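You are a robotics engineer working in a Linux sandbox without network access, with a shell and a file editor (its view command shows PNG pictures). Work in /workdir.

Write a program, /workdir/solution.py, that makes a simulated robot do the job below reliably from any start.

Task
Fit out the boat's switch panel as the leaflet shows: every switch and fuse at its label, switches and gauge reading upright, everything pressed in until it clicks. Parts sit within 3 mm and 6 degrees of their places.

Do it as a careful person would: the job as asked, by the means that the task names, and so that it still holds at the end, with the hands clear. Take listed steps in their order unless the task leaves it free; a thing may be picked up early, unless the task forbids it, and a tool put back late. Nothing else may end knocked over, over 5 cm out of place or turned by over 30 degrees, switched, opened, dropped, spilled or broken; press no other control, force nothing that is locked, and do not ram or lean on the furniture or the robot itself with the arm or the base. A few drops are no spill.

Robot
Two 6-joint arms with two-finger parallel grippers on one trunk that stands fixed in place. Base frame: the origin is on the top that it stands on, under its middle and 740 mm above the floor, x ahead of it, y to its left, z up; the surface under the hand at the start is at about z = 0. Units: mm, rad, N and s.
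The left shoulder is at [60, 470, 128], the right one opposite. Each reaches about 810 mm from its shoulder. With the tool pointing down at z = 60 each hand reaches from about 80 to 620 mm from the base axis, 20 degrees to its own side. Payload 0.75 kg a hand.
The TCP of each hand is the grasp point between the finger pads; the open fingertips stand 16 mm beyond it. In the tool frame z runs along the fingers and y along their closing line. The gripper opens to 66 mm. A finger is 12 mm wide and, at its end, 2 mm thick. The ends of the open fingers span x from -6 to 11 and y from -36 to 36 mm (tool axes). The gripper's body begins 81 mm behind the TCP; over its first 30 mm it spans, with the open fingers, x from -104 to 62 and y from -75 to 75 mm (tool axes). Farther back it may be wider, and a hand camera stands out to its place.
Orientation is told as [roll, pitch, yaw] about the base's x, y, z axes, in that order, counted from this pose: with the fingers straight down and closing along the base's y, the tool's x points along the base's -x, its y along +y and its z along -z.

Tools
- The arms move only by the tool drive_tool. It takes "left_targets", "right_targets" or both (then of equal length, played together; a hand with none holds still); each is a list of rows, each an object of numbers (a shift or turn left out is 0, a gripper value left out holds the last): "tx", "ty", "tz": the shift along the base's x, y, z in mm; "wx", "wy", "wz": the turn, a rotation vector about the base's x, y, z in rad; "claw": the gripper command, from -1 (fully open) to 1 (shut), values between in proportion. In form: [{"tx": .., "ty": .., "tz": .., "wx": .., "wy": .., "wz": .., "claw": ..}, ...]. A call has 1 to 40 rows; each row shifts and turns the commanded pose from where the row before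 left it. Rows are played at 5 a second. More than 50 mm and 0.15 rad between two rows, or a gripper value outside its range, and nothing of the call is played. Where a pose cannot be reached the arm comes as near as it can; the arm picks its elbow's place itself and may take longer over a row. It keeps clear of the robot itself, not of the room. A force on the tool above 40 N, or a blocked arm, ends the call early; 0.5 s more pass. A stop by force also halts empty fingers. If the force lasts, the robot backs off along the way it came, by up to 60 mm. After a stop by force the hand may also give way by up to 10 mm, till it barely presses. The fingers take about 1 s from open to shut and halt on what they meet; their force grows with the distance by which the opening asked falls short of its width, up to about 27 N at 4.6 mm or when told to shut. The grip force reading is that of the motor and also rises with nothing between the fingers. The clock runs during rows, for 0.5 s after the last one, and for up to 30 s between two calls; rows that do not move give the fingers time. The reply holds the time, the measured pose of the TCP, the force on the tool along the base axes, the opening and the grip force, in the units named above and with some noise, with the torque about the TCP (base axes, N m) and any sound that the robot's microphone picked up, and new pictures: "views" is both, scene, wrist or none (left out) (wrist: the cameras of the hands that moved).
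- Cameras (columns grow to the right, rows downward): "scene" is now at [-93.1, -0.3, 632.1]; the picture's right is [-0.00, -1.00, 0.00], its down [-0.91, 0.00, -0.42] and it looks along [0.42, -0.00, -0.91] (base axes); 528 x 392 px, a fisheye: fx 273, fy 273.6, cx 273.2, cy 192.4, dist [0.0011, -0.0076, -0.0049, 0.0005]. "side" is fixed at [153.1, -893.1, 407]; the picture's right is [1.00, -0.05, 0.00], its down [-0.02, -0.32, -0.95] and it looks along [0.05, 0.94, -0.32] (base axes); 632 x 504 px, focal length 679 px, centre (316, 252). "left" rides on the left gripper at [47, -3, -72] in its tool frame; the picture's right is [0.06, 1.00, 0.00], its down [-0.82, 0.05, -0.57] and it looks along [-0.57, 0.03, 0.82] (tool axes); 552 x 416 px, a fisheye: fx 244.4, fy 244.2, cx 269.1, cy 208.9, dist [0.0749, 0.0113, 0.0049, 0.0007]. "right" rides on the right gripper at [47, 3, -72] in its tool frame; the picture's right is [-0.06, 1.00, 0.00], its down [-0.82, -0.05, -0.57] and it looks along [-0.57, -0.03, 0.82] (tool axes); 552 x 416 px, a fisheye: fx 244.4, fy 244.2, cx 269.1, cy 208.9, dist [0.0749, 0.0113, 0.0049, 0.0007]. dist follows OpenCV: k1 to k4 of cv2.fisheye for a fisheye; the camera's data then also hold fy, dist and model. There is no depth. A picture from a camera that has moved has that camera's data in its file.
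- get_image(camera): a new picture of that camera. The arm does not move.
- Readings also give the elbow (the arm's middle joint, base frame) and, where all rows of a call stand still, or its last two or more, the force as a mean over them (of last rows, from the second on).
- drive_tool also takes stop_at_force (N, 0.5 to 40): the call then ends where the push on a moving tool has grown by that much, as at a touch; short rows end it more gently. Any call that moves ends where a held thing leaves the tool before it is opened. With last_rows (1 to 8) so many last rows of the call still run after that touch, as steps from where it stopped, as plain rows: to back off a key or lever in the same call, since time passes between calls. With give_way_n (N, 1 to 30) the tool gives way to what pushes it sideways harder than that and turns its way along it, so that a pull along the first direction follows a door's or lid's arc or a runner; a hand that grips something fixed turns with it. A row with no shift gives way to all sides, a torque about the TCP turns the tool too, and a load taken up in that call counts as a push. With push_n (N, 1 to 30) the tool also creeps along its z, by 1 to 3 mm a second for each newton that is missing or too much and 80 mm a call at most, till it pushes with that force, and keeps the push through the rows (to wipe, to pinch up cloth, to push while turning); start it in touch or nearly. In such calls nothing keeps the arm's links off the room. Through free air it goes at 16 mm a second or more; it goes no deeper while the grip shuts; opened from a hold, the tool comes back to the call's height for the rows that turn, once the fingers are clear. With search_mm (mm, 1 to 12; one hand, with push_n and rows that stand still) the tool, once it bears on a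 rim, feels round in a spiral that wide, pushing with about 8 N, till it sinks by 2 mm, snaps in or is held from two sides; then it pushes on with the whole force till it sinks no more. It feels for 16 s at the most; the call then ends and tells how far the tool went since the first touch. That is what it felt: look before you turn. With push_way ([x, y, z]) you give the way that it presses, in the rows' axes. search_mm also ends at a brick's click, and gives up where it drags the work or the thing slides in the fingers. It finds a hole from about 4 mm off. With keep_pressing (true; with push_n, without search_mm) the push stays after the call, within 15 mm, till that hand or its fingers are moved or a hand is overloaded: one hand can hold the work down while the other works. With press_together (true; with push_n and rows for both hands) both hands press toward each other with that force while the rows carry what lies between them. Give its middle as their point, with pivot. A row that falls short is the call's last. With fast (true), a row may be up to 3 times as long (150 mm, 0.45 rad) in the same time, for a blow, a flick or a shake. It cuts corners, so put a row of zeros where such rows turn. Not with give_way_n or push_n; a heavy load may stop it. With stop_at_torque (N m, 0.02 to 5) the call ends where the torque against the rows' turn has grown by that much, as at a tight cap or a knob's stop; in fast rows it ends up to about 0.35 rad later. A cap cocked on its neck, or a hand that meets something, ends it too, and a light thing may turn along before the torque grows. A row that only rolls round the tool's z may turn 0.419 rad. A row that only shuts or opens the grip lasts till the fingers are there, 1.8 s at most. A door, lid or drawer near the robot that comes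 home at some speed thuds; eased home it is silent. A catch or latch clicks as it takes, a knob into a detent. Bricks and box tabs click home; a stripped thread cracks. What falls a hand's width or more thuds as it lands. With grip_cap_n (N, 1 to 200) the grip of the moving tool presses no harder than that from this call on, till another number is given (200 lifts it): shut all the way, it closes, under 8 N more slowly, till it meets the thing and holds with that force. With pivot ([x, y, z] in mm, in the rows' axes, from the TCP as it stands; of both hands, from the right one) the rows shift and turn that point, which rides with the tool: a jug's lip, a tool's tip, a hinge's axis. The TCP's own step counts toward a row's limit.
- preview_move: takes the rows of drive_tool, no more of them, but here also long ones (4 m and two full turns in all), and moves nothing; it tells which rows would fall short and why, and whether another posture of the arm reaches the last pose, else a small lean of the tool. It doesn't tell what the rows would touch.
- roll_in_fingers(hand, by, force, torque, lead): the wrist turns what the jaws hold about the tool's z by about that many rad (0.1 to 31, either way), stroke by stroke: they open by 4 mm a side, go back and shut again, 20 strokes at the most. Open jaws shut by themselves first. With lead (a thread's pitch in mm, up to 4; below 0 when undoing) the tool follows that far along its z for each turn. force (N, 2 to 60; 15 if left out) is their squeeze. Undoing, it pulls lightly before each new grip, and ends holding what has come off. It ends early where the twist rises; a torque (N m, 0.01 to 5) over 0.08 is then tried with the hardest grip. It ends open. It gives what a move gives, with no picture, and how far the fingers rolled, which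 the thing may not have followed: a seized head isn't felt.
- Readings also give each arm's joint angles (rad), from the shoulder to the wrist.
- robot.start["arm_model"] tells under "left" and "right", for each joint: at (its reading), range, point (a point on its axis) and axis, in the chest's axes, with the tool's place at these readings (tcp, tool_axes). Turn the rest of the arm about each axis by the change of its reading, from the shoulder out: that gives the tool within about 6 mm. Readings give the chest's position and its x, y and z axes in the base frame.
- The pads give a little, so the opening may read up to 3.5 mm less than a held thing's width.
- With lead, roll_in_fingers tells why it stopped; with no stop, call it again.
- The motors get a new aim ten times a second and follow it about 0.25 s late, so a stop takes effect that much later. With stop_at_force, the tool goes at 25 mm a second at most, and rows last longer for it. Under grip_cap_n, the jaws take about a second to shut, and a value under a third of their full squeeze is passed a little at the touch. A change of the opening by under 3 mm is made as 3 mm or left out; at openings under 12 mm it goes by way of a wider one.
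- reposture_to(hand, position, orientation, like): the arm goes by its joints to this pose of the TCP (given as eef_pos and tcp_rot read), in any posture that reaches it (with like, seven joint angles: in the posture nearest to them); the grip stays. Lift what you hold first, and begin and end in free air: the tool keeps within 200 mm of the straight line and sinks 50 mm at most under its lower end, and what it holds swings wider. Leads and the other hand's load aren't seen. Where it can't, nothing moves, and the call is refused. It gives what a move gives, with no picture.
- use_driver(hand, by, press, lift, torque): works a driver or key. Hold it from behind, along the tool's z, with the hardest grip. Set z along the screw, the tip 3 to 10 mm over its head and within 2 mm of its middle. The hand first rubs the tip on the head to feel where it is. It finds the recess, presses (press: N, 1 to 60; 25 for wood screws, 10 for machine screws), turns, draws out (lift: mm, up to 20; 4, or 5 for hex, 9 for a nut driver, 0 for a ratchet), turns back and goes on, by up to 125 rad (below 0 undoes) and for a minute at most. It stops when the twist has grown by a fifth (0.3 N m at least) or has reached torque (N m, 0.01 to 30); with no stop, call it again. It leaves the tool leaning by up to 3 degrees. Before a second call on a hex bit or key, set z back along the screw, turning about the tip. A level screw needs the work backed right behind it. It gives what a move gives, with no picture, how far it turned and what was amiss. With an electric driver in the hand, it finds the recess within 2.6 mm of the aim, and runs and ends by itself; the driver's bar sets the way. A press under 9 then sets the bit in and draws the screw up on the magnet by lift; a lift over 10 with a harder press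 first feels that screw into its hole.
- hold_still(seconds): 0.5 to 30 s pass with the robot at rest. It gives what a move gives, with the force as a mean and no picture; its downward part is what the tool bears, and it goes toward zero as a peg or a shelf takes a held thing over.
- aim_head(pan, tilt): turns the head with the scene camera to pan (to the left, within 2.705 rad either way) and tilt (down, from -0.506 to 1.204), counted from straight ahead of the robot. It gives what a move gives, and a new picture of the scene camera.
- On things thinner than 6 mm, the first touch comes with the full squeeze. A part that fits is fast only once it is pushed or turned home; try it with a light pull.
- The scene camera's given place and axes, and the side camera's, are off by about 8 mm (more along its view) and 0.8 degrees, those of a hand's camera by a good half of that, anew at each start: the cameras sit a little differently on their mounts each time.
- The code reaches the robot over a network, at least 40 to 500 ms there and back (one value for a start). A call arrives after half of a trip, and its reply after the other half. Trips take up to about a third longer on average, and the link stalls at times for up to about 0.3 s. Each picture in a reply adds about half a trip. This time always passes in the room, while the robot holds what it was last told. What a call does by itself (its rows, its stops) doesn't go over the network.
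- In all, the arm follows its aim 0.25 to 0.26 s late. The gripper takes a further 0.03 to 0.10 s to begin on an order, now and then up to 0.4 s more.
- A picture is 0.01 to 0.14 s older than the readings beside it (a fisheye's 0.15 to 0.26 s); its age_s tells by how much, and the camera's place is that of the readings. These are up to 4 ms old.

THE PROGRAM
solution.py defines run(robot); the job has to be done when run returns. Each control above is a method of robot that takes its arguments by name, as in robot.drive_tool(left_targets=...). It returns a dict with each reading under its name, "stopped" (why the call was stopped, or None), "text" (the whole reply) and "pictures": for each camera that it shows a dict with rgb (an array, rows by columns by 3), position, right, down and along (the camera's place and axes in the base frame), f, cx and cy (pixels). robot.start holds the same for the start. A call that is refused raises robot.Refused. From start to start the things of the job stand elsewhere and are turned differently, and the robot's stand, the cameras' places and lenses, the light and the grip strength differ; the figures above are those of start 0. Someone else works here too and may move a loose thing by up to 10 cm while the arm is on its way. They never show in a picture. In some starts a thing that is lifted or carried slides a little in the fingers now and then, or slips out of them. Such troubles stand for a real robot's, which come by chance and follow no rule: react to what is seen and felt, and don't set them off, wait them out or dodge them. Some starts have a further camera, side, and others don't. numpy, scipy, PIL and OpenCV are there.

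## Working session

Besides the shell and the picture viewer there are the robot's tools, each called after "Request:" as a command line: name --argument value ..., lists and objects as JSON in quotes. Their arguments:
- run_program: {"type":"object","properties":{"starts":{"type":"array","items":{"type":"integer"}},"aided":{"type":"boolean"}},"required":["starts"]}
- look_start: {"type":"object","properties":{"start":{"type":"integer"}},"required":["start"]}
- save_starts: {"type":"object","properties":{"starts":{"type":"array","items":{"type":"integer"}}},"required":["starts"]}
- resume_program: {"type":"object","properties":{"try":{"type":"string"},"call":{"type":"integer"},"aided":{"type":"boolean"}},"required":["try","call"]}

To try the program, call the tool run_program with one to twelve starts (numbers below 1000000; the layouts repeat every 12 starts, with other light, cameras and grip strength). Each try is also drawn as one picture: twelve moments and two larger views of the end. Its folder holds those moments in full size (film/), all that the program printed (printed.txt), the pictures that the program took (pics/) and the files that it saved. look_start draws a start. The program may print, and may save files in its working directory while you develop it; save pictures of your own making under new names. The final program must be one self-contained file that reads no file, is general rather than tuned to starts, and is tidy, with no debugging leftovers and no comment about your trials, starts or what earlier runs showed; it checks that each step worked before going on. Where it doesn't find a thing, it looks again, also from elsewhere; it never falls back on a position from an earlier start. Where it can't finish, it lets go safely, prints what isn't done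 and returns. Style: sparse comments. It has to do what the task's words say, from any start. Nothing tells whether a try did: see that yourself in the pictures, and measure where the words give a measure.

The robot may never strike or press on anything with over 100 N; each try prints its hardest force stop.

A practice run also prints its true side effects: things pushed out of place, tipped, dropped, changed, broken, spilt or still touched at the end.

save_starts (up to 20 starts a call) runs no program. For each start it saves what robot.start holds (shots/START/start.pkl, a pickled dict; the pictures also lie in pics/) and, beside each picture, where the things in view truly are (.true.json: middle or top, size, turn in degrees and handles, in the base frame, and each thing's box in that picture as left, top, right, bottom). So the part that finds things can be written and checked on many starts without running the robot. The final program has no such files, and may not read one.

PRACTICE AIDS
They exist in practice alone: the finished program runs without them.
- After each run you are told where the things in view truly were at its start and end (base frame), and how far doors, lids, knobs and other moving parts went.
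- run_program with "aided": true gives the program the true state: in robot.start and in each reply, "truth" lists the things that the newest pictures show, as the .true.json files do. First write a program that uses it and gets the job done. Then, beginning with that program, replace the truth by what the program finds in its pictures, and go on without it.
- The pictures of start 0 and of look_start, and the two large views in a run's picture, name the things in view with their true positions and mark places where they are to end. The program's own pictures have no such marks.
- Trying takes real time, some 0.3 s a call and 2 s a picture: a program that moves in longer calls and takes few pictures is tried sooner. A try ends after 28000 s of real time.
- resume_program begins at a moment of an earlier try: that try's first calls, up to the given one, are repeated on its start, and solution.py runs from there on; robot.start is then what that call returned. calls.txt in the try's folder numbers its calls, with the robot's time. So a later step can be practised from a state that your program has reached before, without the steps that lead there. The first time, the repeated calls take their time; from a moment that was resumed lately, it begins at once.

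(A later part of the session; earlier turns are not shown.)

```bash
cd /workdir && cat src/j_job.py
```

```text
# ---------------------------------------------------------------- the job

def centred(hold, grip):
    """A part's pose in the tool's frame, once the fingers have squared it up between them."""
    across = hold[:3, :3] @ grip.pose[:3, 1]
    hold = shift(*PAD) @ turn(*np.cross(across, (0, 1, 0))) @ shift(*-PAD) @ hold
    return shift(y=-apply(hold @ grip.pose, PAD)[1]) @ hold


class Insertion:
    """Puts the part that an arm holds into its seat. Heights are above the seat, y is the closing line."""

    def __init__(self, job, plan):
        self.job, self.arm, self.part = job, plan.arm, plan.arm.part
        self.spin = turn(z=plan.grip.angle * self.part.round)
        self.place = inverse(job.room.panel) @ plan.goal @ self.spin
        self.seat = job.room.panel @ self.place

    def tool(self, height, lean=0.0, x=0.0, y=0.0):
        return self.seat @ shift(x, y - 7 * lean, height) @ turn(x=-lean) @ inverse(self.arm.hold @ self.spin)

    def offset(self):
        return (inverse(self.seat) @ self.arm.pose @ self.arm.hold)[:3, 3]

    def height(self):
        return self.offset()[2]

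    def push(self, forces, lean=0.0):
        in_base = np.array(forces) @ self.seat[:3, :3].T
        self.arm.bear(self.tool(self.height(), lean), self.arm.hold[:3, 3], in_base, rest=2)
        self.state("push %s" % np.array(forces)[-1])  #D

    def state(self, tag):  #D
        log(" ", tag, vector_of(inverse(self.seat) @ self.arm.pose @ self.arm.hold @ self.spin) * DEG, round(self.arm.force[2]))  #D
#D
    def aim(self, x, y):
        arm, part, lean = self.arm, self.part, self.part.lean
        hover = part.depth + 4 + 14 * lean
        arm.go(self.tool(hover + 4, lean), 6, free=False)
        arm.settle(self.tool(hover + 4, lean), 2.0)
        picture = arm.relax(look=True)
        self.job.check(arm)
        panel = self.job.eyes.fit_panel(arm, picture)
        self.seat = (self.job.room.panel if panel is None else panel) @ self.place
        self.job.eyes.fit_held(arm, picture)
        if np.abs(between(arm.pose, self.tool(hover, lean))[3:]).max() > 0.45:
            raise Trouble(f"the {part.name} sits askew in the fingers")
        arm.go(self.tool(hover, lean, x, y), 3)
        arm.settle(self.tool(hover, lean, x, y), 1.4)
        arm.trim(arm.hold[:3, 3], (self.tool(part.depth - 1.5 * isinstance(part, Fuse), lean, x, y) @ arm.hold)[:3, 3])
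        self.job.check(arm)
        self.state("hover")  #D

    def enter(self):
        """Lowers the part lightly. Returns whether it has sunk in."""
        part, lean = self.part, self.part.lean
        inside = part.depth - np.clip(0.32 * part.depth, 0, 5)
        self.arm.dip(self.height() - part.depth, 0.008 if isinstance(part, Fuse) else 0.012)
        self.state("dip")  #D
        pushes = [[(0, 20 * lean * s, -4) for s in (0.25, 0.5, 0.75, 1)], [(0, 0, -6)]]
        if part.depth < 10:
            pushes += [[(0, 0, -8)]]
        if isinstance(part, Fuse):
            pushes += [[(3, 0, -9), (3, 0, -9), (-3, 0, -9), (-3, 0, -10), (0, 0, -12)]]
        for forces in pushes:
            if self.height() > inside:
                self.push(forces, lean)
        self.job.check(self.arm)
        return self.height() < inside and np.linalg.norm(self.offset()[:2]) < 4.5

    def run(self):
        arm, part = self.arm, self.part
        self.job.travel(arm, self.tool(part.depth + 17, part.lean))
        for x, y in ((0, 0), (0, 0), (0.7, 0), (-0.7, 0), (0, 0.7), (0, -0.7), (0, 0), (1.4, 0), (-1.4, 0)):
            self.aim(x, y)
            arm.clicked = False
            if self.enter():
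                break
        else:
            arm.go(self.tool(part.depth + 17), 6, free=False)
            raise Trouble(f"the {part.name} does not enter")
        pushes = [(0, 0, 6), (0, 0, 10), (0, 0, 14)]
        if part.plan.grip.by_corner:
            pushes = []
        elif isinstance(part, Fuse):
            pushes += [(6, 0, 14), (-6, 0, 14), (0, 0, 18), (0, 3, 18), (0, -3, 18), (8, 0, 18), (-8, 0, 18)]
        else:
            pushes += [(0, 0, 18), (0, 0, 22)]
            height, shares = max(self.height(), 2), np.linspace(0.1, 1, 8)
            way = [self.tool(height + s * (2 - height), part.lean * max(0, 1 - 2 * s)) for s in shares]
            arm.follow(way, free=False)
            self.state("deep")  #D
        for x, y, force in pushes:
            if not arm.clicked and not arm.reply["stopped"] and self.height() > -2:
                self.push([(x * s, y * s, -force) for s in (np.linspace(0, 1, 5) if x or y else [1])])
        self.job.eyes.fit_seated(arm, self.job.let_go(arm), part)


class Job:
    def __init__(self, robot):
        self.robot = robot
        self.arms = [Arm(robot, hand) for hand in HANDS]
        self.arms[0].other, self.arms[1].other = self.arms[::-1]
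        self.room = Room([arm.links.shoulder for arm in self.arms])
        self.eyes = Eyes(robot, self.room, self.arms)

    def check(self, arm):
        if arm.part and arm.opening < arm.width - max(2, 0.15 * arm.width):
            part, arm.part, part.pose = arm.part, None, None
            self.eyes.last_seen = apply(arm.pose, PAD)
            raise Trouble(f"the {part.name} has slipped out")
        if arm.reply["stopped"]:
            raise Trouble(f"the {arm.hand} arm was stopped")

    def travel(self, arm, goal, opening=None, look=False):
        if not arm.other.parked():
            self.travel(arm.other, arm.other.home)
        way = route(self.room, arm, goal, opening or 0)
        if way is None:
            raise Trouble(f"there is no clear way for the {arm.hand} arm")
        picture = arm.follow(way, opening=opening, rest=2, look=look)
        self.check(arm)
        if goal is arm.home:
            arm.sync()
        return picture

    def park(self):
        for arm in sorted(self.arms, key=Arm.parked):
            if not arm.parked():
                self.travel(arm, arm.home)

    def prepare(self):
        """Finds the panel, and calibrates each arm and its camera on it."""
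        for arm in self.arms:
            arm.go(arm.home, opening=66)
            if not arm.parked():
                arm.repose(arm.home)
            self.eyes.fit_mount(arm, arm.drive(rest=2, look=True))
        self.eyes.find_panel()
        self.eyes.find_leaflet()
        views = ((0, 190, 140, -1.57, 0, -0.3), (-50, 110, 115, -0.4, 0.15, -0.2), (30, 80, 125, -2.4, -0.15, 0),
                 (-20, 20, 120, 0, 0, 0.1), (0, 90, 115, -1.5, 0, 0.1), (0, 130, 150, -0.8, 0, 0),
                 (-30, 60, 140, -2, 0, -0.1))
        for arm in self.arms:
            good = 0
            for x, y, z, yaw, roll, pitch in views:
                above = shift(*self.room.panel[:2, 3]) @ flat(x, arm.side * y, arm.side * yaw, z)
                pose = above @ turn(roll, pitch) @ DOWN
                if good < 5 and route(self.room, arm, pose, 66):
                    good += self.eyes.fit_panel(arm, self.travel(arm, pose, look=True)) is not None
            log("calibrated", good, arm.offsets * 57.3)  #D
            if good < 2:
                raise Trouble(f"the {arm.hand} hand's camera does not make out the panel")
        self.park()
        self.eyes.find_leaflet()
        self.eyes.survey()

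    def look_for(self, part):
        """Searches with the hands' cameras: at the stand, where it was last, then all over the table."""
        room, eyes, places = self.room, self.eyes, []
        if isinstance(part, Fuse) and room.stand.pose is not None:
            places.append((room.stand.pose[:2, 3], 3, False))
        if eyes.last_seen is not None:
            places.append((eyes.last_seen[:2], 2, True))
        places += [(place, 1, True) for place in itertools.product((200, 50, 350), (0, -150, 150, -290, 290))]
        for place, views, toppled in places:
            point = np.array([*place, min(room.floor(np.array([*place, 0])), 25)])
            for arm, pose in itertools.islice(viewpoints(room, self.arms, point), views):
                view = eyes.view(arm, self.travel(arm, pose, 66, look=True))
                eyes.refresh_around(view, point)
                keep("look", arm, part, arm.reply, arm.hand, self.room)  #D
                unseen = [each for each in room.parts if each.pose is None]
                eyes.search(view, [part] if toppled else unseen, toppled)
                if part.pose is not None:
                    return
        raise Impasse(f"the {part.name} is not to be found")

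    def plan(self, part):
        plan = part.plan = plan_for(self.room, self.arms, part)
        if plan is None:
            for arm, pose in itertools.islice(viewpoints(self.room, self.arms, apply(part.pose, part.centre)), 1):
                self.eyes.inspect(arm, self.travel(arm, pose, 66, look=True), part)
            raise Impasse(f"there is no grip for the {part.name}")
        log("plan", plan.arm.hand, round(np.degrees(plan.grip.angle)), round(plan.grip.slant, 1), plan.opening, plan.to_seat, plan.grip.by_head, plan.goal[:3, 3], round(np.degrees(tilt_of(plan.goal))))  #D
        return plan

    def take(self, part):
        plan, height = self.plan(part), 55
        for look in range(6):
            arm, before = plan.arm, part.pose
            self.travel(arm, shift(z=height) @ part.pose @ plan.grip.pose, plan.opening)
            if height < 30:
                arm.settle(shift(z=height) @ part.pose @ plan.grip.pose, 2.0)
            self.eyes.inspect(arm, arm.relax(look=True), part)
            moved = between(before, part.pose)
            steady = np.linalg.norm(moved[:3]) < 4 and np.linalg.norm(moved[3:]) < 0.15
            grasp = part.pose @ plan.grip.pose
            if height < 30 and steady and crowding(self.room, part, grasp[None], plan.opening)[0] < np.inf:
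                break
            plan, height = self.plan(part), 22 if np.linalg.norm(moved[:3]) < 25 else 55
        else:
            raise Trouble(f"the {part.name} is not seen twice in one place")
        arm.go(shift(z=1) @ grasp, 5)
        self.check(arm)
        arm.settle(grasp, 1.0)
        self.check(arm)
        if plan.grip.by_corner:
            arm.dip(2.5)
        picture = arm.relax(opening=0, rest=7, look=True)
        if arm.opening > plan.grip.width + 0.5:  # the fingers may be late
            picture = arm.drive(opening=0, rest=5, look=True)
        log("grip", arm.opening, vector_of(inverse(grasp) @ arm.pose) * DEG)  #D
        if abs(arm.opening + 1.2 - plan.grip.width) > 2.5:
            arm.drive(opening=plan.opening, rest=5)
            raise Trouble(f"the fingers have missed the {part.name}")
        arm.part, arm.width = part, arm.opening
        arm.hold = arm.settled = centred(inverse(arm.pose) @ part.pose, plan.grip)
        self.eyes.fit_held(arm, picture, just_taken=True)
        arm.go(shift(z=36) @ arm.pose, 6, rest=2)
        self.check(arm)

    def let_go(self, arm):
        part, arm.part = arm.part, None
        part.pose = arm.pose @ arm.hold
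        arm.relax()
        arm.drive(opening=max(arm.opening + 8, 14), rest=5)
        return arm.go(shift(z=28) @ arm.pose, 6, rest=2, look=True)

    def set_down(self, arm, goal, tool):
        """Lowers a part onto the table, with the tool kept at the tilt that is known to be clear."""
        part = arm.part
        self.eyes.fit_held(arm, self.travel(arm, shift(z=16) @ tool, look=True))
        above = shift(z=4 - min(apply(tool @ arm.hold, part.corners)[:, 2].min(), 3)) @ tool
        arm.go(above, 4)
        self.check(arm)
        arm.settle(above, 1.5)
        arm.dip(4, 0.008)
        picture = self.let_go(arm)
        part.pose, part.refuted = goal, []
        self.eyes.inspect(arm, picture, part)

    def press(self, part):
        """Presses a part that stands in its seat home with the fingertips."""
        arm, tip, touch = touch_for(self.room, self.arms, part)
        self.travel(arm, shift(z=10) @ touch, part.span)
        arm.settle(shift(z=3) @ touch, 1.2)
        arm.trim(tip, apply(touch, tip), 0.5, 5)
        self.check(arm)
        arm.clicked = False
        arm.dip(arm.pose[2, 3] - touch[2, 3], 0.008)
        for force in (8, 14, 20, 25, 29):
            if not arm.clicked and not arm.reply["stopped"]:
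                arm.bear(shift(z=arm.pose[2, 3] - touch[2, 3]) @ touch, tip, [(0, 0, -force)], rest=2)
                log("  press", force, between(touch, arm.pose) * DEG, round(arm.force[2]))  #D
        arm.relax()
        arm.go(shift(z=20) @ arm.pose, 6)
        self.eyes.fit_seated(arm, arm.drive(opening=max(30, part.span + 14), rest=4, look=True), part)

    def put_aside(self, arm):
        """Sets a held part down where the table is free."""
        part = arm.part
        for (x, y), yaw in itertools.product(free_spots(self.room, part), np.arange(0, 2 * PI, PI / 4)):
            goal = flat(x, y, yaw_of(arm.pose @ arm.hold) + yaw) @ part.rests[0]
            tool = goal @ inverse(arm.hold)
            cost = crowding(self.room, part, tool[None], arm.opening + 8)[0] + strain(arm, tool)
            if cost < np.inf and arm.reaches(tool):
                return self.set_down(arm, goal, tool)
        raise Trouble(f"there is no room to set the {part.name} down")

    def withdraw(self, keep_fuse=False):
        """Lifts the hands clear, empties and parks them. A fuse, which cannot stand on the table, may be kept."""
        for arm in self.arms:
            if not arm.parked():
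                arm.go(raised(arm.pose, 105), 10, free=False)
                self.check(arm)
            if arm.part and not (keep_fuse and isinstance(arm.part, Fuse)):
                self.put_aside(arm)
        self.park()

    def fit(self, part):
        """Takes a part from wherever it is to its seat, step by step, and starts afresh after a mishap."""
        log("==", part.name)  #D
        self.eyes.last_seen, troubled, pressed, patience = None, False, False, 12
        while patience > 0:
            patience -= 1
            try:
                if troubled:
                    self.withdraw(keep_fuse=True)
                    self.eyes.survey()
                troubled, held = False, any(arm.part is part for arm in self.arms)
                if not held and part.pose is None:
                    self.look_for(part)
                if not held and not pressed and self.room.in_seat(part, part.pose):
                    pressed = True
                    self.press(part)
                else:
                    if not held:
                        self.take(part)
                    pressed = part.plan.grip.by_corner
                    if part.plan.to_seat:
                        Insertion(self, part.plan).run()
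                    else:
                        self.set_down(part.plan.arm, part.plan.goal, part.plan.goal @ part.plan.grip.pose)
                if part.seated:
                    return
            except Trouble as trouble:
                print(f"Trying again: {trouble}.")
                part.failures += [part.plan] if part.plan else []
                troubled, patience = True, patience - 2 * isinstance(trouble, Impasse)
        self.withdraw()

    def finish(self):
        for attempt in range(3):
            try:
                return self.withdraw()
            except Trouble as trouble:
                print(f"While withdrawing: {trouble}.")


def run(robot):
    job = Job(robot)
    try:
        job.prepare()
        for step in job.room.steps:
            for part in step + step:
                if not part.seated:
                    job.fit(part)
            if not all(part.seated for part in step):
                raise Trouble("the next step has to wait for this one")
    except Trouble as trouble:
        print(f"Stopped: {trouble}.")
    job.finish()
    missing = [part.name for part in job.room.parts if not part.seated]
    print("Not fitted: " + ", ".join(missing) + "." if missing else "The panel is fitted out.")
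```

```bash
cd /workdir && cat src/i_eyes.py src/g_plan.py
```

```text
# ---------------------------------------------------------------- keeping track of the room

FOUND = 0.42  # the least rating of a thing that is really there


class Eyes:
    def __init__(self, robot, room, arms):
        self.robot, self.room, self.arms = robot, room, arms
        self.calibration, self.gains, self.last_seen = None, {}, None

    def view(self, arm, picture, with_load=True):
        riders = [arm.fingers()]
        if arm.part and with_load:
            riders.append((arm.part.solids, inverse(arm.mount) @ arm.hold))
        view = View(self.room, picture, arm.camera, riders, self.gains.get(arm, 1.0))
        self.gains[arm] = view.gain
        return view

    def overview(self, pan=0.0, tilt=1.2):
        """A view from the head, whose place the panel tells better than its mount does."""
        reply = self.robot.aim_head(pan=pan, tilt=tilt)
        picture = Picture(reply["pictures"]["scene"])
        keep("scene", None, None, reply, "scene", self.room)  #D
        if self.room.panel is None:
            return picture
        guess = inverse(picture.pose) @ self.room.panel
        into = adjoint(inverse(guess))
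        start = match_panel(picture, picture.pose, self.room.panel, 36, np.arange(-3, 3.1), 1.5)[1]
        fit = Fit(picture, PANEL, guess, into @ spread(8, 8, 16, 0.012, 0.012, 0.012) @ into.T,
                  self.room.scene(picture.pose)[1:], start=inverse(picture.pose) @ start)
        log("overview", fit.quality)  #D
        return View(self.room, picture, self.room.panel @ inverse(fit.pose) if fit.quality > 0.4 else picture.pose)

    def find_panel(self):
        for pan, tilt in ((0, 1.2), (0, 0.9), (0.6, 1.0), (-0.6, 1.0)):
            score, pose = find_panel(self.overview(pan, tilt))
            log("find panel", score)  #D
            if score > 0.55:
                self.room.panel, self.calibration = pose, Calibration(self.arms, pose)
                return
        raise Trouble("the panel is not to be seen")

    def find_leaflet(self):
        self.room.leaflet = None
        score, pose = find_leaflet(self.overview())
        log("leaflet", score, pose[:2, 3])  #D
        self.room.leaflet = pose if score > 0.35 else None

    def fit_mount(self, arm, picture):
        """The camera's place on the hand, from the fingers that it sees."""
        guess, into = inverse(MOUNTS[arm.hand]), adjoint(MOUNTS[arm.hand])
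        covariance = into @ spread(3.5, 3.5, 6, 0.006, 0.006, 0.006) @ into.T
        fits = [Fit(picture, finger_model(arm.opening), guess, covariance, up=-guess[:3, 2], reaches=(20, 10, 5, 3),
                    start=shift(x, y) @ guess) for x, y in ((0, 0), (6, 0), (-6, 0), (0, 6), (0, -6))]
        arm.mount = inverse(max(fits, key=lambda fit: fit.support).pose)

    def fit_panel(self, arm, picture):
        """Refines the calibration. Returns the panel's pose as it is seen from here, or None."""
        view, doubt = self.view(arm, picture), self.calibration.doubt(arm)
        guess, covariance, reaches = self.room.panel, 4 * doubt + spread(0.5, 0.5, 0.5, 0.003, 0.003, 0.003), (6, 3)
        if np.trace(doubt[:3, :3]) > 9:
            guess = match_panel(picture, arm.camera, guess, 40, np.arange(-9, 9.1, 1.5), 2.0, view.riders)[1]
            covariance, reaches = spread(8, 8, 8, 0.05, 0.05, 0.03), (14, 8, 4, 3)
        fit = Fit(picture, PANEL, inverse(arm.camera) @ guess, covariance, view.scene()[1:], None, TABLE, reaches)
        log("panel q %.2f sup %d" % (fit.quality, fit.support), vector_of(inverse(self.room.panel) @ arm.camera @ fit.pose) * DEG)  #D
        keep("panel", arm, arm.part, arm.reply, arm.hand, self.room)  #D
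        if fit.quality < 0.55 or fit.support < 70:
            return None
        self.calibration.add(arm, fit)
        before, self.room.panel = self.room.panel, self.calibration.panel
        for part in self.room.parts:
            if part.seated:
                part.pose = self.room.panel @ inverse(before) @ part.pose
        return arm.camera @ fit.pose

    def place(self, thing, pose):
        """Notes a thing's new pose; the stand and the fuses in it move as one."""
        stand, slotted = self.room.stand, self.room.slotted
        group = [each for each in self.room.loose() if each is stand or isinstance(each, Fuse) and slotted(each.pose)]
        if thing in group and (thing is stand or slotted(pose)):
            pose = pose @ turn(z=PI * (pose[:3, 0] @ thing.pose[:3, 0] < 0))
            move = pose @ inverse(thing.pose) if thing is stand else shift(*(pose - thing.pose)[:2, 3])
            for each in group:
                each.pose = move @ each.pose
        thing.pose = pose

    def search(self, view, things, toppled=True):
        """Looks for things all over a view; the best match claims its place first."""
        for attempt in range(2):
            found = sorted(((*view.find(thing, toppled), thing) for thing in things), key=lambda each: -each[0])
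            if found:  #D
                log("search", *["%s %.2f" % (t.name, q) for q, _, t in found])  #D
            things = []
            for score, pose, thing in found:
                if score > FOUND and view.rate(thing, pose) > FOUND:
                    self.place(thing, view.upright(thing, pose)[1] if view.riders else pose)
                elif score > FOUND:
                    things.append(thing)

    def survey(self, pan=0.0, tilt=1.2):
        """Brings the places of the loose things up to date by the head's camera."""
        view, stand = self.overview(pan, tilt), self.room.stand
        score, pose = view.find(stand)
        log("stand", score)  #D
        if score > 0.3 and (stand.pose is None or np.linalg.norm(pose[:3, 3] - stand.pose[:3, 3]) > 8):
            self.place(stand, pose)
        large = [part for part in self.room.parts if not part.seated and not isinstance(part, Fuse)]
        for part in large:
            if part.pose is not None and view.shows(part, part.pose) and view.track(part, part.pose)[0] < FOUND:
                part.pose = None
        self.search(view, [part for part in large if part.pose is None])

    def refresh(self, view, part, thorough=False):
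        """Measures a part anew from close by. Returns whether it was found."""
        score, pose = view.track(part, part.pose)
        if score < 0.55:  # where its colours deceive, its edges may still show it unmoved
            fit = view.fit(part, part.pose)
            score, pose = (0.55, view.camera @ fit.pose) if fit.quality > 0.6 else (score, pose)
        slotted = isinstance(part, Fuse) and self.room.slotted(part.pose)
        if not slotted and (score < 0.55 or thorough and (part.failures or not part.upright)):
            score, pose = best_of([(score, pose), view.find(part)])
        if thorough or score < 0.55:  #D
            log("pre" if thorough else "neighbour " + part.name, score, pose is not None and vector_of(inverse(part.pose) @ pose) * DEG)  #D
        found = pose is not None and score > FOUND - 0.12 * (np.linalg.norm(between(part.pose, pose)[:3]) < 6)
        if found:
            fallen = isinstance(part, Fuse) and abs(pose[2, 2]) < 0.5
            clear, turned = view.blades(pose) if fallen else view.upright(part, pose)
            self.place(part, turned if clear > 0.3 else pose)
            if thorough and clear:  #D
                log("marks", clear, np.degrees(yaw_of(inverse(pose) @ turned)))  #D
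        return found

    def refresh_around(self, view, point, without=None):
        for part in self.room.parts:
            if part is not without and part.pose is not None and not part.seated:
                if np.linalg.norm(apply(part.pose, part.centre) - point) < 95 and view.shows(part, part.pose):
                    self.refresh(view, part)

    def inspect(self, arm, picture, part):
        """Measures a part and its neighbours from close by; forgets its place if it is not there."""
        view, middle = self.view(arm, picture), apply(part.pose, part.centre)
        found = self.refresh(view, part, thorough=True)
        keep("pre", arm, part, arm.reply, arm.hand, self.room)  #D
        if not found:
            part.pose, self.last_seen = None, middle
            part.refuted.append(middle)
            raise Trouble(f"the {part.name} is not where it was")
        part.looks = Looks(view, part, inverse(view.camera) @ part.pose)
        self.refresh_around(view, apply(part.pose, part.centre), part)
        self.search(view, [other for other in self.room.parts if other.pose is None and not isinstance(other, Fuse)])

    def fit_held(self, arm, picture, just_taken=False):
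        """Measures how a part sits in the fingers: as it was taken, slid down, or shifted in some other way."""
        part, view, to_camera = arm.part, self.view(arm, picture, with_load=False), inverse(arm.mount)
        down = -arm.pose[2, :3] * (1, 0, 1)

        def likeness(seen):
            return part.looks.likeness(picture, seen)

        def fit(hold, sigmas, reaches, x=0, z=0, pitch=0):
            into = adjoint(inverse(hold) @ shift(*PAD))
            start = to_camera @ shift(*PAD) @ shift(x, 0, z) @ turn(y=pitch) @ shift(*-PAD) @ hold
            return Fit(picture, part.solids, to_camera @ hold, into @ spread(*sigmas) @ into.T, view.scene(part),
                       view.up, TABLE, reaches, start)

        def merit(each):
            return np.log(each.support + 2) + 2.5 * likeness(each.pose)

        def show(tag, each):  #D
            log("  hold", tag, "q %.2f like %.2f merit %.2f" % (each.quality, likeness(each.pose), merit(each)), np.linalg.solve(adjoint(inverse(hold) @ shift(*PAD)), vector_of(inverse(to_camera @ hold) @ each.pose)) * DEG)  #D
#D
        depth = max([0] if just_taken else [0, *np.arange(1, 9, 0.25)],
                    key=lambda s: likeness(to_camera @ shift(*s * down) @ arm.settled) - 0.12 * (s > 0))
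        holds = [shift(*s * down) @ arm.settled for s in {0, depth}]
        tight = 1, 0.3, 0.4, 0.01, 0.02, 0.015 if part.round else 0.006
        firm, hold = max(((fit(each, tight, (8, 4, 3)), each) for each in holds), key=lambda each: merit(each[0]))
        show("firm" if not depth else ("NOT SLID %.1f" if np.allclose(hold, arm.settled) else "SLID %.1f") % depth, firm)  #D
        best, arm.settled = firm, hold
        if firm.quality < 0.5 or likeness(firm.pose) < 0.5:
            starts = itertools.product((0, 5, -5), (0, 5), (0, 0.25, -0.25, 0.5, -0.5))
            loose = max((fit(hold, (3, 0.5, 3, 0.02, 0.2, 0.03), (12, 6, 3), *start) for start in starts), key=merit)
            best = loose if merit(loose) > merit(firm) + 0.5 else firm
            show("loose" if best is firm else "LOOSE", loose)  #D
        clear, turned = view.upright(part, arm.camera @ best.pose)
        arm.hold = inverse(arm.pose) @ turned if clear > 0.3 else arm.mount @ best.pose
        keep("held", arm, arm.part, arm.reply, arm.hand, self.room)  #D
        if just_taken or best is not firm or np.linalg.norm(between(hold, arm.hold)[3:]) > 1:
            arm.settled, part.looks = arm.hold, Looks(view, part, to_camera @ arm.hold)

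    def fit_seated(self, arm, picture, part):
        """Measures a part that should be in its seat. It is fitted when it has clicked and is seen in its place."""
        part.seated = True
        panel = self.fit_panel(arm, picture)
        view, panel = self.view(arm, picture), self.room.panel if panel is None else panel
        height, tilt, starts = (0.5, 0.01, [0]) if arm.clicked else (2, 0.05, [0, 3, 6])
        into = adjoint(shift(z=-part.depth))
        covariance = into @ spread(0.6, 0.6, height, tilt, tilt, 1e-4 if part.round else 0.04) @ into.T
        seat = panel @ min(part.seats(), key=lambda each: np.linalg.norm(between(panel @ each, part.pose)[3:]))
        guess, others = inverse(arm.camera) @ seat, view.scene(part)
        fit = max((Fit(picture, part.solids, guess, covariance, others, view.up, TABLE, start=guess @ shift(z=z))
                   for z in starts), key=lambda each: each.support)
        clear, pose = view.upright(part, arm.camera @ fit.pose)
        offset = vector_of(inverse(seat) @ (pose if clear > 0.3 else arm.camera @ fit.pose))
        there = view.rate(part, pose) > 0.25 or fit.quality > 0.45
        log("  sits q %.2f rate %.2f marks %.2f" % (fit.quality, view.rate(part, pose), clear), offset * DEG)  #D
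        part.pose = self.room.panel @ inverse(panel) @ seat @ pose_of(offset) if there else None
        part.seated = arm.clicked and there and np.linalg.norm(offset[:3]) < 3 and np.linalg.norm(offset[3:]) < 0.09
        keep("sits", arm, part, arm.reply, arm.hand, self.room)  #D
        log("  seated", part.seated, arm.clicked)  #D
        if not there:
            self.last_seen = seat[:3, 3]
            raise Trouble(f"the {part.name} is not in its seat")


# ---------------------------------------------------------------- choosing grips and ways

Plan = namedtuple("Plan", "arm grip opening goal to_seat")


def raised(pose, height):
    return shift(z=max(0, height - pose[2, 3])) @ pose


def sweep(arm, start, goal):
    """Poses from start to goal with the joints turning evenly, never below the straight line."""
    first, last = arm.links.joints(start), arm.links.joints(goal)
    n = 2 + int(max(np.linalg.norm(goal[:3, 3] - start[:3, 3]) / 26, np.abs(last - first).max() / 0.1))
    return [raised(arm.links.tool(first + (last - first) * s), start[2, 3] + (goal[2, 3] - start[2, 3]) * s)
            for s in np.linspace(0, 1, n + 1)[1:]]


def route(room, arm, goal, opening):
    """A way up, across and down that clears everything, as low as may be; None if there is none."""
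    start, points = arm.pose, hand_points(max(opening, arm.opening))
    if arm.part:
        points = np.vstack([points, apply(arm.hold, arm.part.corners[::3])])
    drawn_back = [shift(*0.35 * (arm.home - pose)[:2, 3]) @ pose for pose in (start, goal)]
    for detour, height in itertools.product(([], [arm.home], drawn_back), (0, 70, 85, 100, 115, 130, 150, 180, 220)):
        stops = [raised(pose, height) for pose in (start, *detour, goal)]
        across = [stops[0]] + [pose for a, b in zip(stops, stops[1:]) for pose in sweep(arm, a, b)]
        short = np.linalg.norm(goal[:2, 3] - start[:2, 3]) < 12 and np.abs(between(start, goal)[3:]).max() < 0.2
        gaps = room.gaps(across, points, arm.part, 60).min(0)
        clear = gaps.min() > 3 if short else gaps.min() > 14 and gaps[0] > 50
        if clear and min(map(arm.links.slack, across[1:])) > min(0, arm.links.slack(start) - 0.01):
            way = line(start, across[0], 15) + across + across[-1:] + line(across[-1], goal, 15)
            if arm.allows(way):
                return way
    return None


def strain(arm, pose):
    """How ill a pose suits an arm, which also has to come at it from above."""
    cost = 0
    for each in (pose, shift(z=65) @ pose):
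        q, slack = arm.links.joints(each), arm.links.slack(each)
        if slack < 0.07:
            return np.inf
        cost += 1.5 * max(0, 0.85 - q[2] + arm.links.crank) + 2 * max(0, 0.3 - slack)
    return cost


def crowding(room, part, poses, opening):
    """How tight it is around the fingers in each pose; infinite where they touch or have no way out."""
    there, leaving, low, high = (room.gaps(shift(z=z) @ poses, hand_points(opening), part) for z in (0, 30, 65, 170))
    gaps, shut_in = np.minimum(there, leaving), np.maximum(low.min(1), high.min(1)) < 15
    return np.where((gaps.min(1) < 1.2) | shut_in, np.inf, 2.5 * np.exp(-np.maximum(gaps, 0) / 2).sum(1))


def ratings(room, arms, part, pose, grips, spare):
    """For each arm and grip, the cost of holding a part that lies in a pose."""
    tools = pose @ np.array([grip.pose for grip in grips])
    widths, costs = np.array([grip.width for grip in grips]), np.full(len(grips), np.inf)
    steep = (tools[:, 2, 2] < -np.cos(0.98)) & (np.abs(tools[:, 2, 1]) < 0.3)
    for width in set(widths[steep]):
        chosen = steep & (widths == width)
        costs[chosen] = crowding(room, part, tools[chosen], width + spare) + 8 * np.abs(tools[chosen, 2, 1])
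    return costs + [[strain(arm, tool) if cost < np.inf else 0 for cost, tool in zip(costs, tools)] for arm in arms]


def free_spots(room, part):
    """Clear places on the table, the best first."""
    spots = np.array([shift(x, y, 20) for x in range(60, 441, 20) for y in range(-300, 301, 20)])
    gaps = room.gaps(spots, np.zeros((1, 3)), part, 90)[:, 1:].min(1)
    side = np.sign(apply(room.panel, part.seat[:3, 3])[1] + 1e-9)
    reach = np.linalg.norm(spots[:, :2, 3] - (60, 470 * side), axis=1)
    costs = -gaps + 0.25 * np.abs(reach - 360) + 0.05 * np.linalg.norm(spots[:, :2, 3] - part.pose[:2, 3], axis=1)
    chosen = []
    for k in np.argsort(costs):
        if gaps[k] > 45 and all(np.linalg.norm(spots[k, :2, 3] - other) > 70 for other in chosen):
            chosen.append(spots[k, :2, 3])
    return chosen[:5]


def goals_for(room, part):
    """Sets of poses to take a part to: its seat, failing that the table, where it can be taken anew."""
    if isinstance(part, Fuse) or part.upright:
        yield [room.panel @ seat for seat in part.seats()], True
    standing = [] if isinstance(part, Fuse) else [part.rests[:1]]
    spins = [turn(z=k * PI / 6) for k in range(12 if part.round and part.pose[2, 2] < -0.9 else 1)]
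    lying = [] if part.upright else [[rest @ spin for rest in part.rests if abs(rest[2, 2]) < 0.9 for spin in spins]]
    for rests, (x, y) in itertools.product(standing + lying, free_spots(room, part)):
        yield [flat(x, y, yaw_of(room.panel) + k * PI / 6) @ rest for k in range(12) for rest in rests], False


def onward(room, arms, part, goal):
    """What a goal costs by the turn to it and, if the part is to lie there, by standing it up afterwards."""
    if goal[2, 2] > 0.9:
        return 0.4 * np.linalg.norm(between(part.pose, goal)[3:]) * (not part.round)
    grips = [grip for grip in part.grips if grip.by_head and 0.55 < abs(grip.slant) < 0.85]
    return 2 * ratings(room, arms, part, goal, grips, 14).min()


def shunning(part, arm, grip):
    """A grip costs more the more often it has gone wrong."""
    failed = [plan.grip for plan in part.failures if plan.arm is arm]
    return max(0, sum(np.trace(each.pose[:3, :3].T @ grip.pose[:3, :3]) > 2.94 for each in failed) - 1)


def plan_for(room, arms, part):
    """The cheapest way to take a part on toward its seat."""
    spares = (14, 8, 5)
    taking = np.array([ratings(room, arms, part, part.pose, part.grips, each) + 0.08 * (14 - each) for each in spares])
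    usable = np.flatnonzero(np.isfinite(taking).any((0, 1)))
    usable = [k for k in usable if not (part.upright and part.grips[k].by_corner)]
    for goals, to_seat in goals_for(room, part):
        limit = 0.95 if isinstance(part, Fuse) else 0.55
        picked = [k for k in usable if not to_seat or part.grips[k].by_head and abs(part.grips[k].slant) < limit]
        if not picked:
            continue
        grips = [part.grips[k] for k in picked]
        early = shift(z=4 * (to_seat and not part.upright))  # a fuse held by its corners is let go half way in
        costs = np.array([ratings(room, arms, part, early @ goal, grips, 8) + onward(room, arms, part, goal)
                          for goal in goals])
        costs += taking.min(0)[:, picked] + [1.2 * abs(grip.slant) + (grip.width != part.head[0]) for grip in grips]
        costs += [[shunning(part, arm, grip) for grip in grips] for arm in arms]
        refused = set()
        for g, a, k in zip(*np.unravel_index(np.argsort(costs, None), costs.shape)):
            arm, grip = arms[a], grips[k]
            if costs[g, a, k] == np.inf or len(refused) > 40:
                break
            for key, tool in (((a, k), part.pose @ grip.pose), ((a, k, g), goals[g] @ grip.pose)):
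                if key in refused or not arm.reaches(tool):
                    refused.add(key)
                    break
            else:
                return Plan(arm, grip, grip.width + spares[taking[:, a, picked[k]].argmin()], goals[g], to_seat)
    return None


def touch_for(room, arms, part):
    """An arm, the point of its fingertips and its pose, to press on the top of a part."""
    grips = [grip for grip in part.grips if grip.by_head and abs(grip.slant) < 0.55 and grip.width == part.head[0]]
    costs = ratings(room, arms, part, part.pose, grips, 0) + [3 * abs(grip.slant) for grip in grips]
    for a, k in zip(*np.unravel_index(np.argsort(costs, None)[:30], costs.shape)):
        tip = np.array([3.8 + np.clip(53 * grips[k].slant, -5.3, 5.3), 0, 16])
        touch = part.pose @ shift(z=part.size[2]) @ frame(grips[k].pose[:3, :3]) @ shift(*-tip)
        if costs[a, k] < np.inf and arms[a].reaches(touch, 40):
            return arms[a], tip, touch
    raise Trouble(f"the {part.name} cannot be pressed")


def viewpoints(room, arms, point, height=105):
    """Arms and tool poses that show a point to the hand's camera, the easiest first, each from another side."""
    choices = []
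    for arm, yaw, pitch in itertools.product(arms, np.arange(0, 2 * PI, PI / 6), (0, -0.25, 0.25)):
        pose = flat(*point[:2], yaw, point[2] + height) @ shift(-15 - 200 * pitch) @ turn(y=-pitch) @ DOWN
        if room.gaps([pose], hand_points(66)).min() > 15:
            roll = abs(arm.links.joints(pose)[5] - arm.angles[5])
            choices.append((strain(arm, shift(z=-45) @ pose) + 2 * abs(pitch) + 0.1 * roll, yaw, arm, pose))
    used = []
    for cost, yaw, arm, pose in sorted(choices, key=lambda each: each[0]):
        if cost < np.inf and all(abs(wrap(yaw - other)) > 1.2 for other in used) and arm.reaches(pose, 10):
            used.append(yaw)
            yield arm, pose
```

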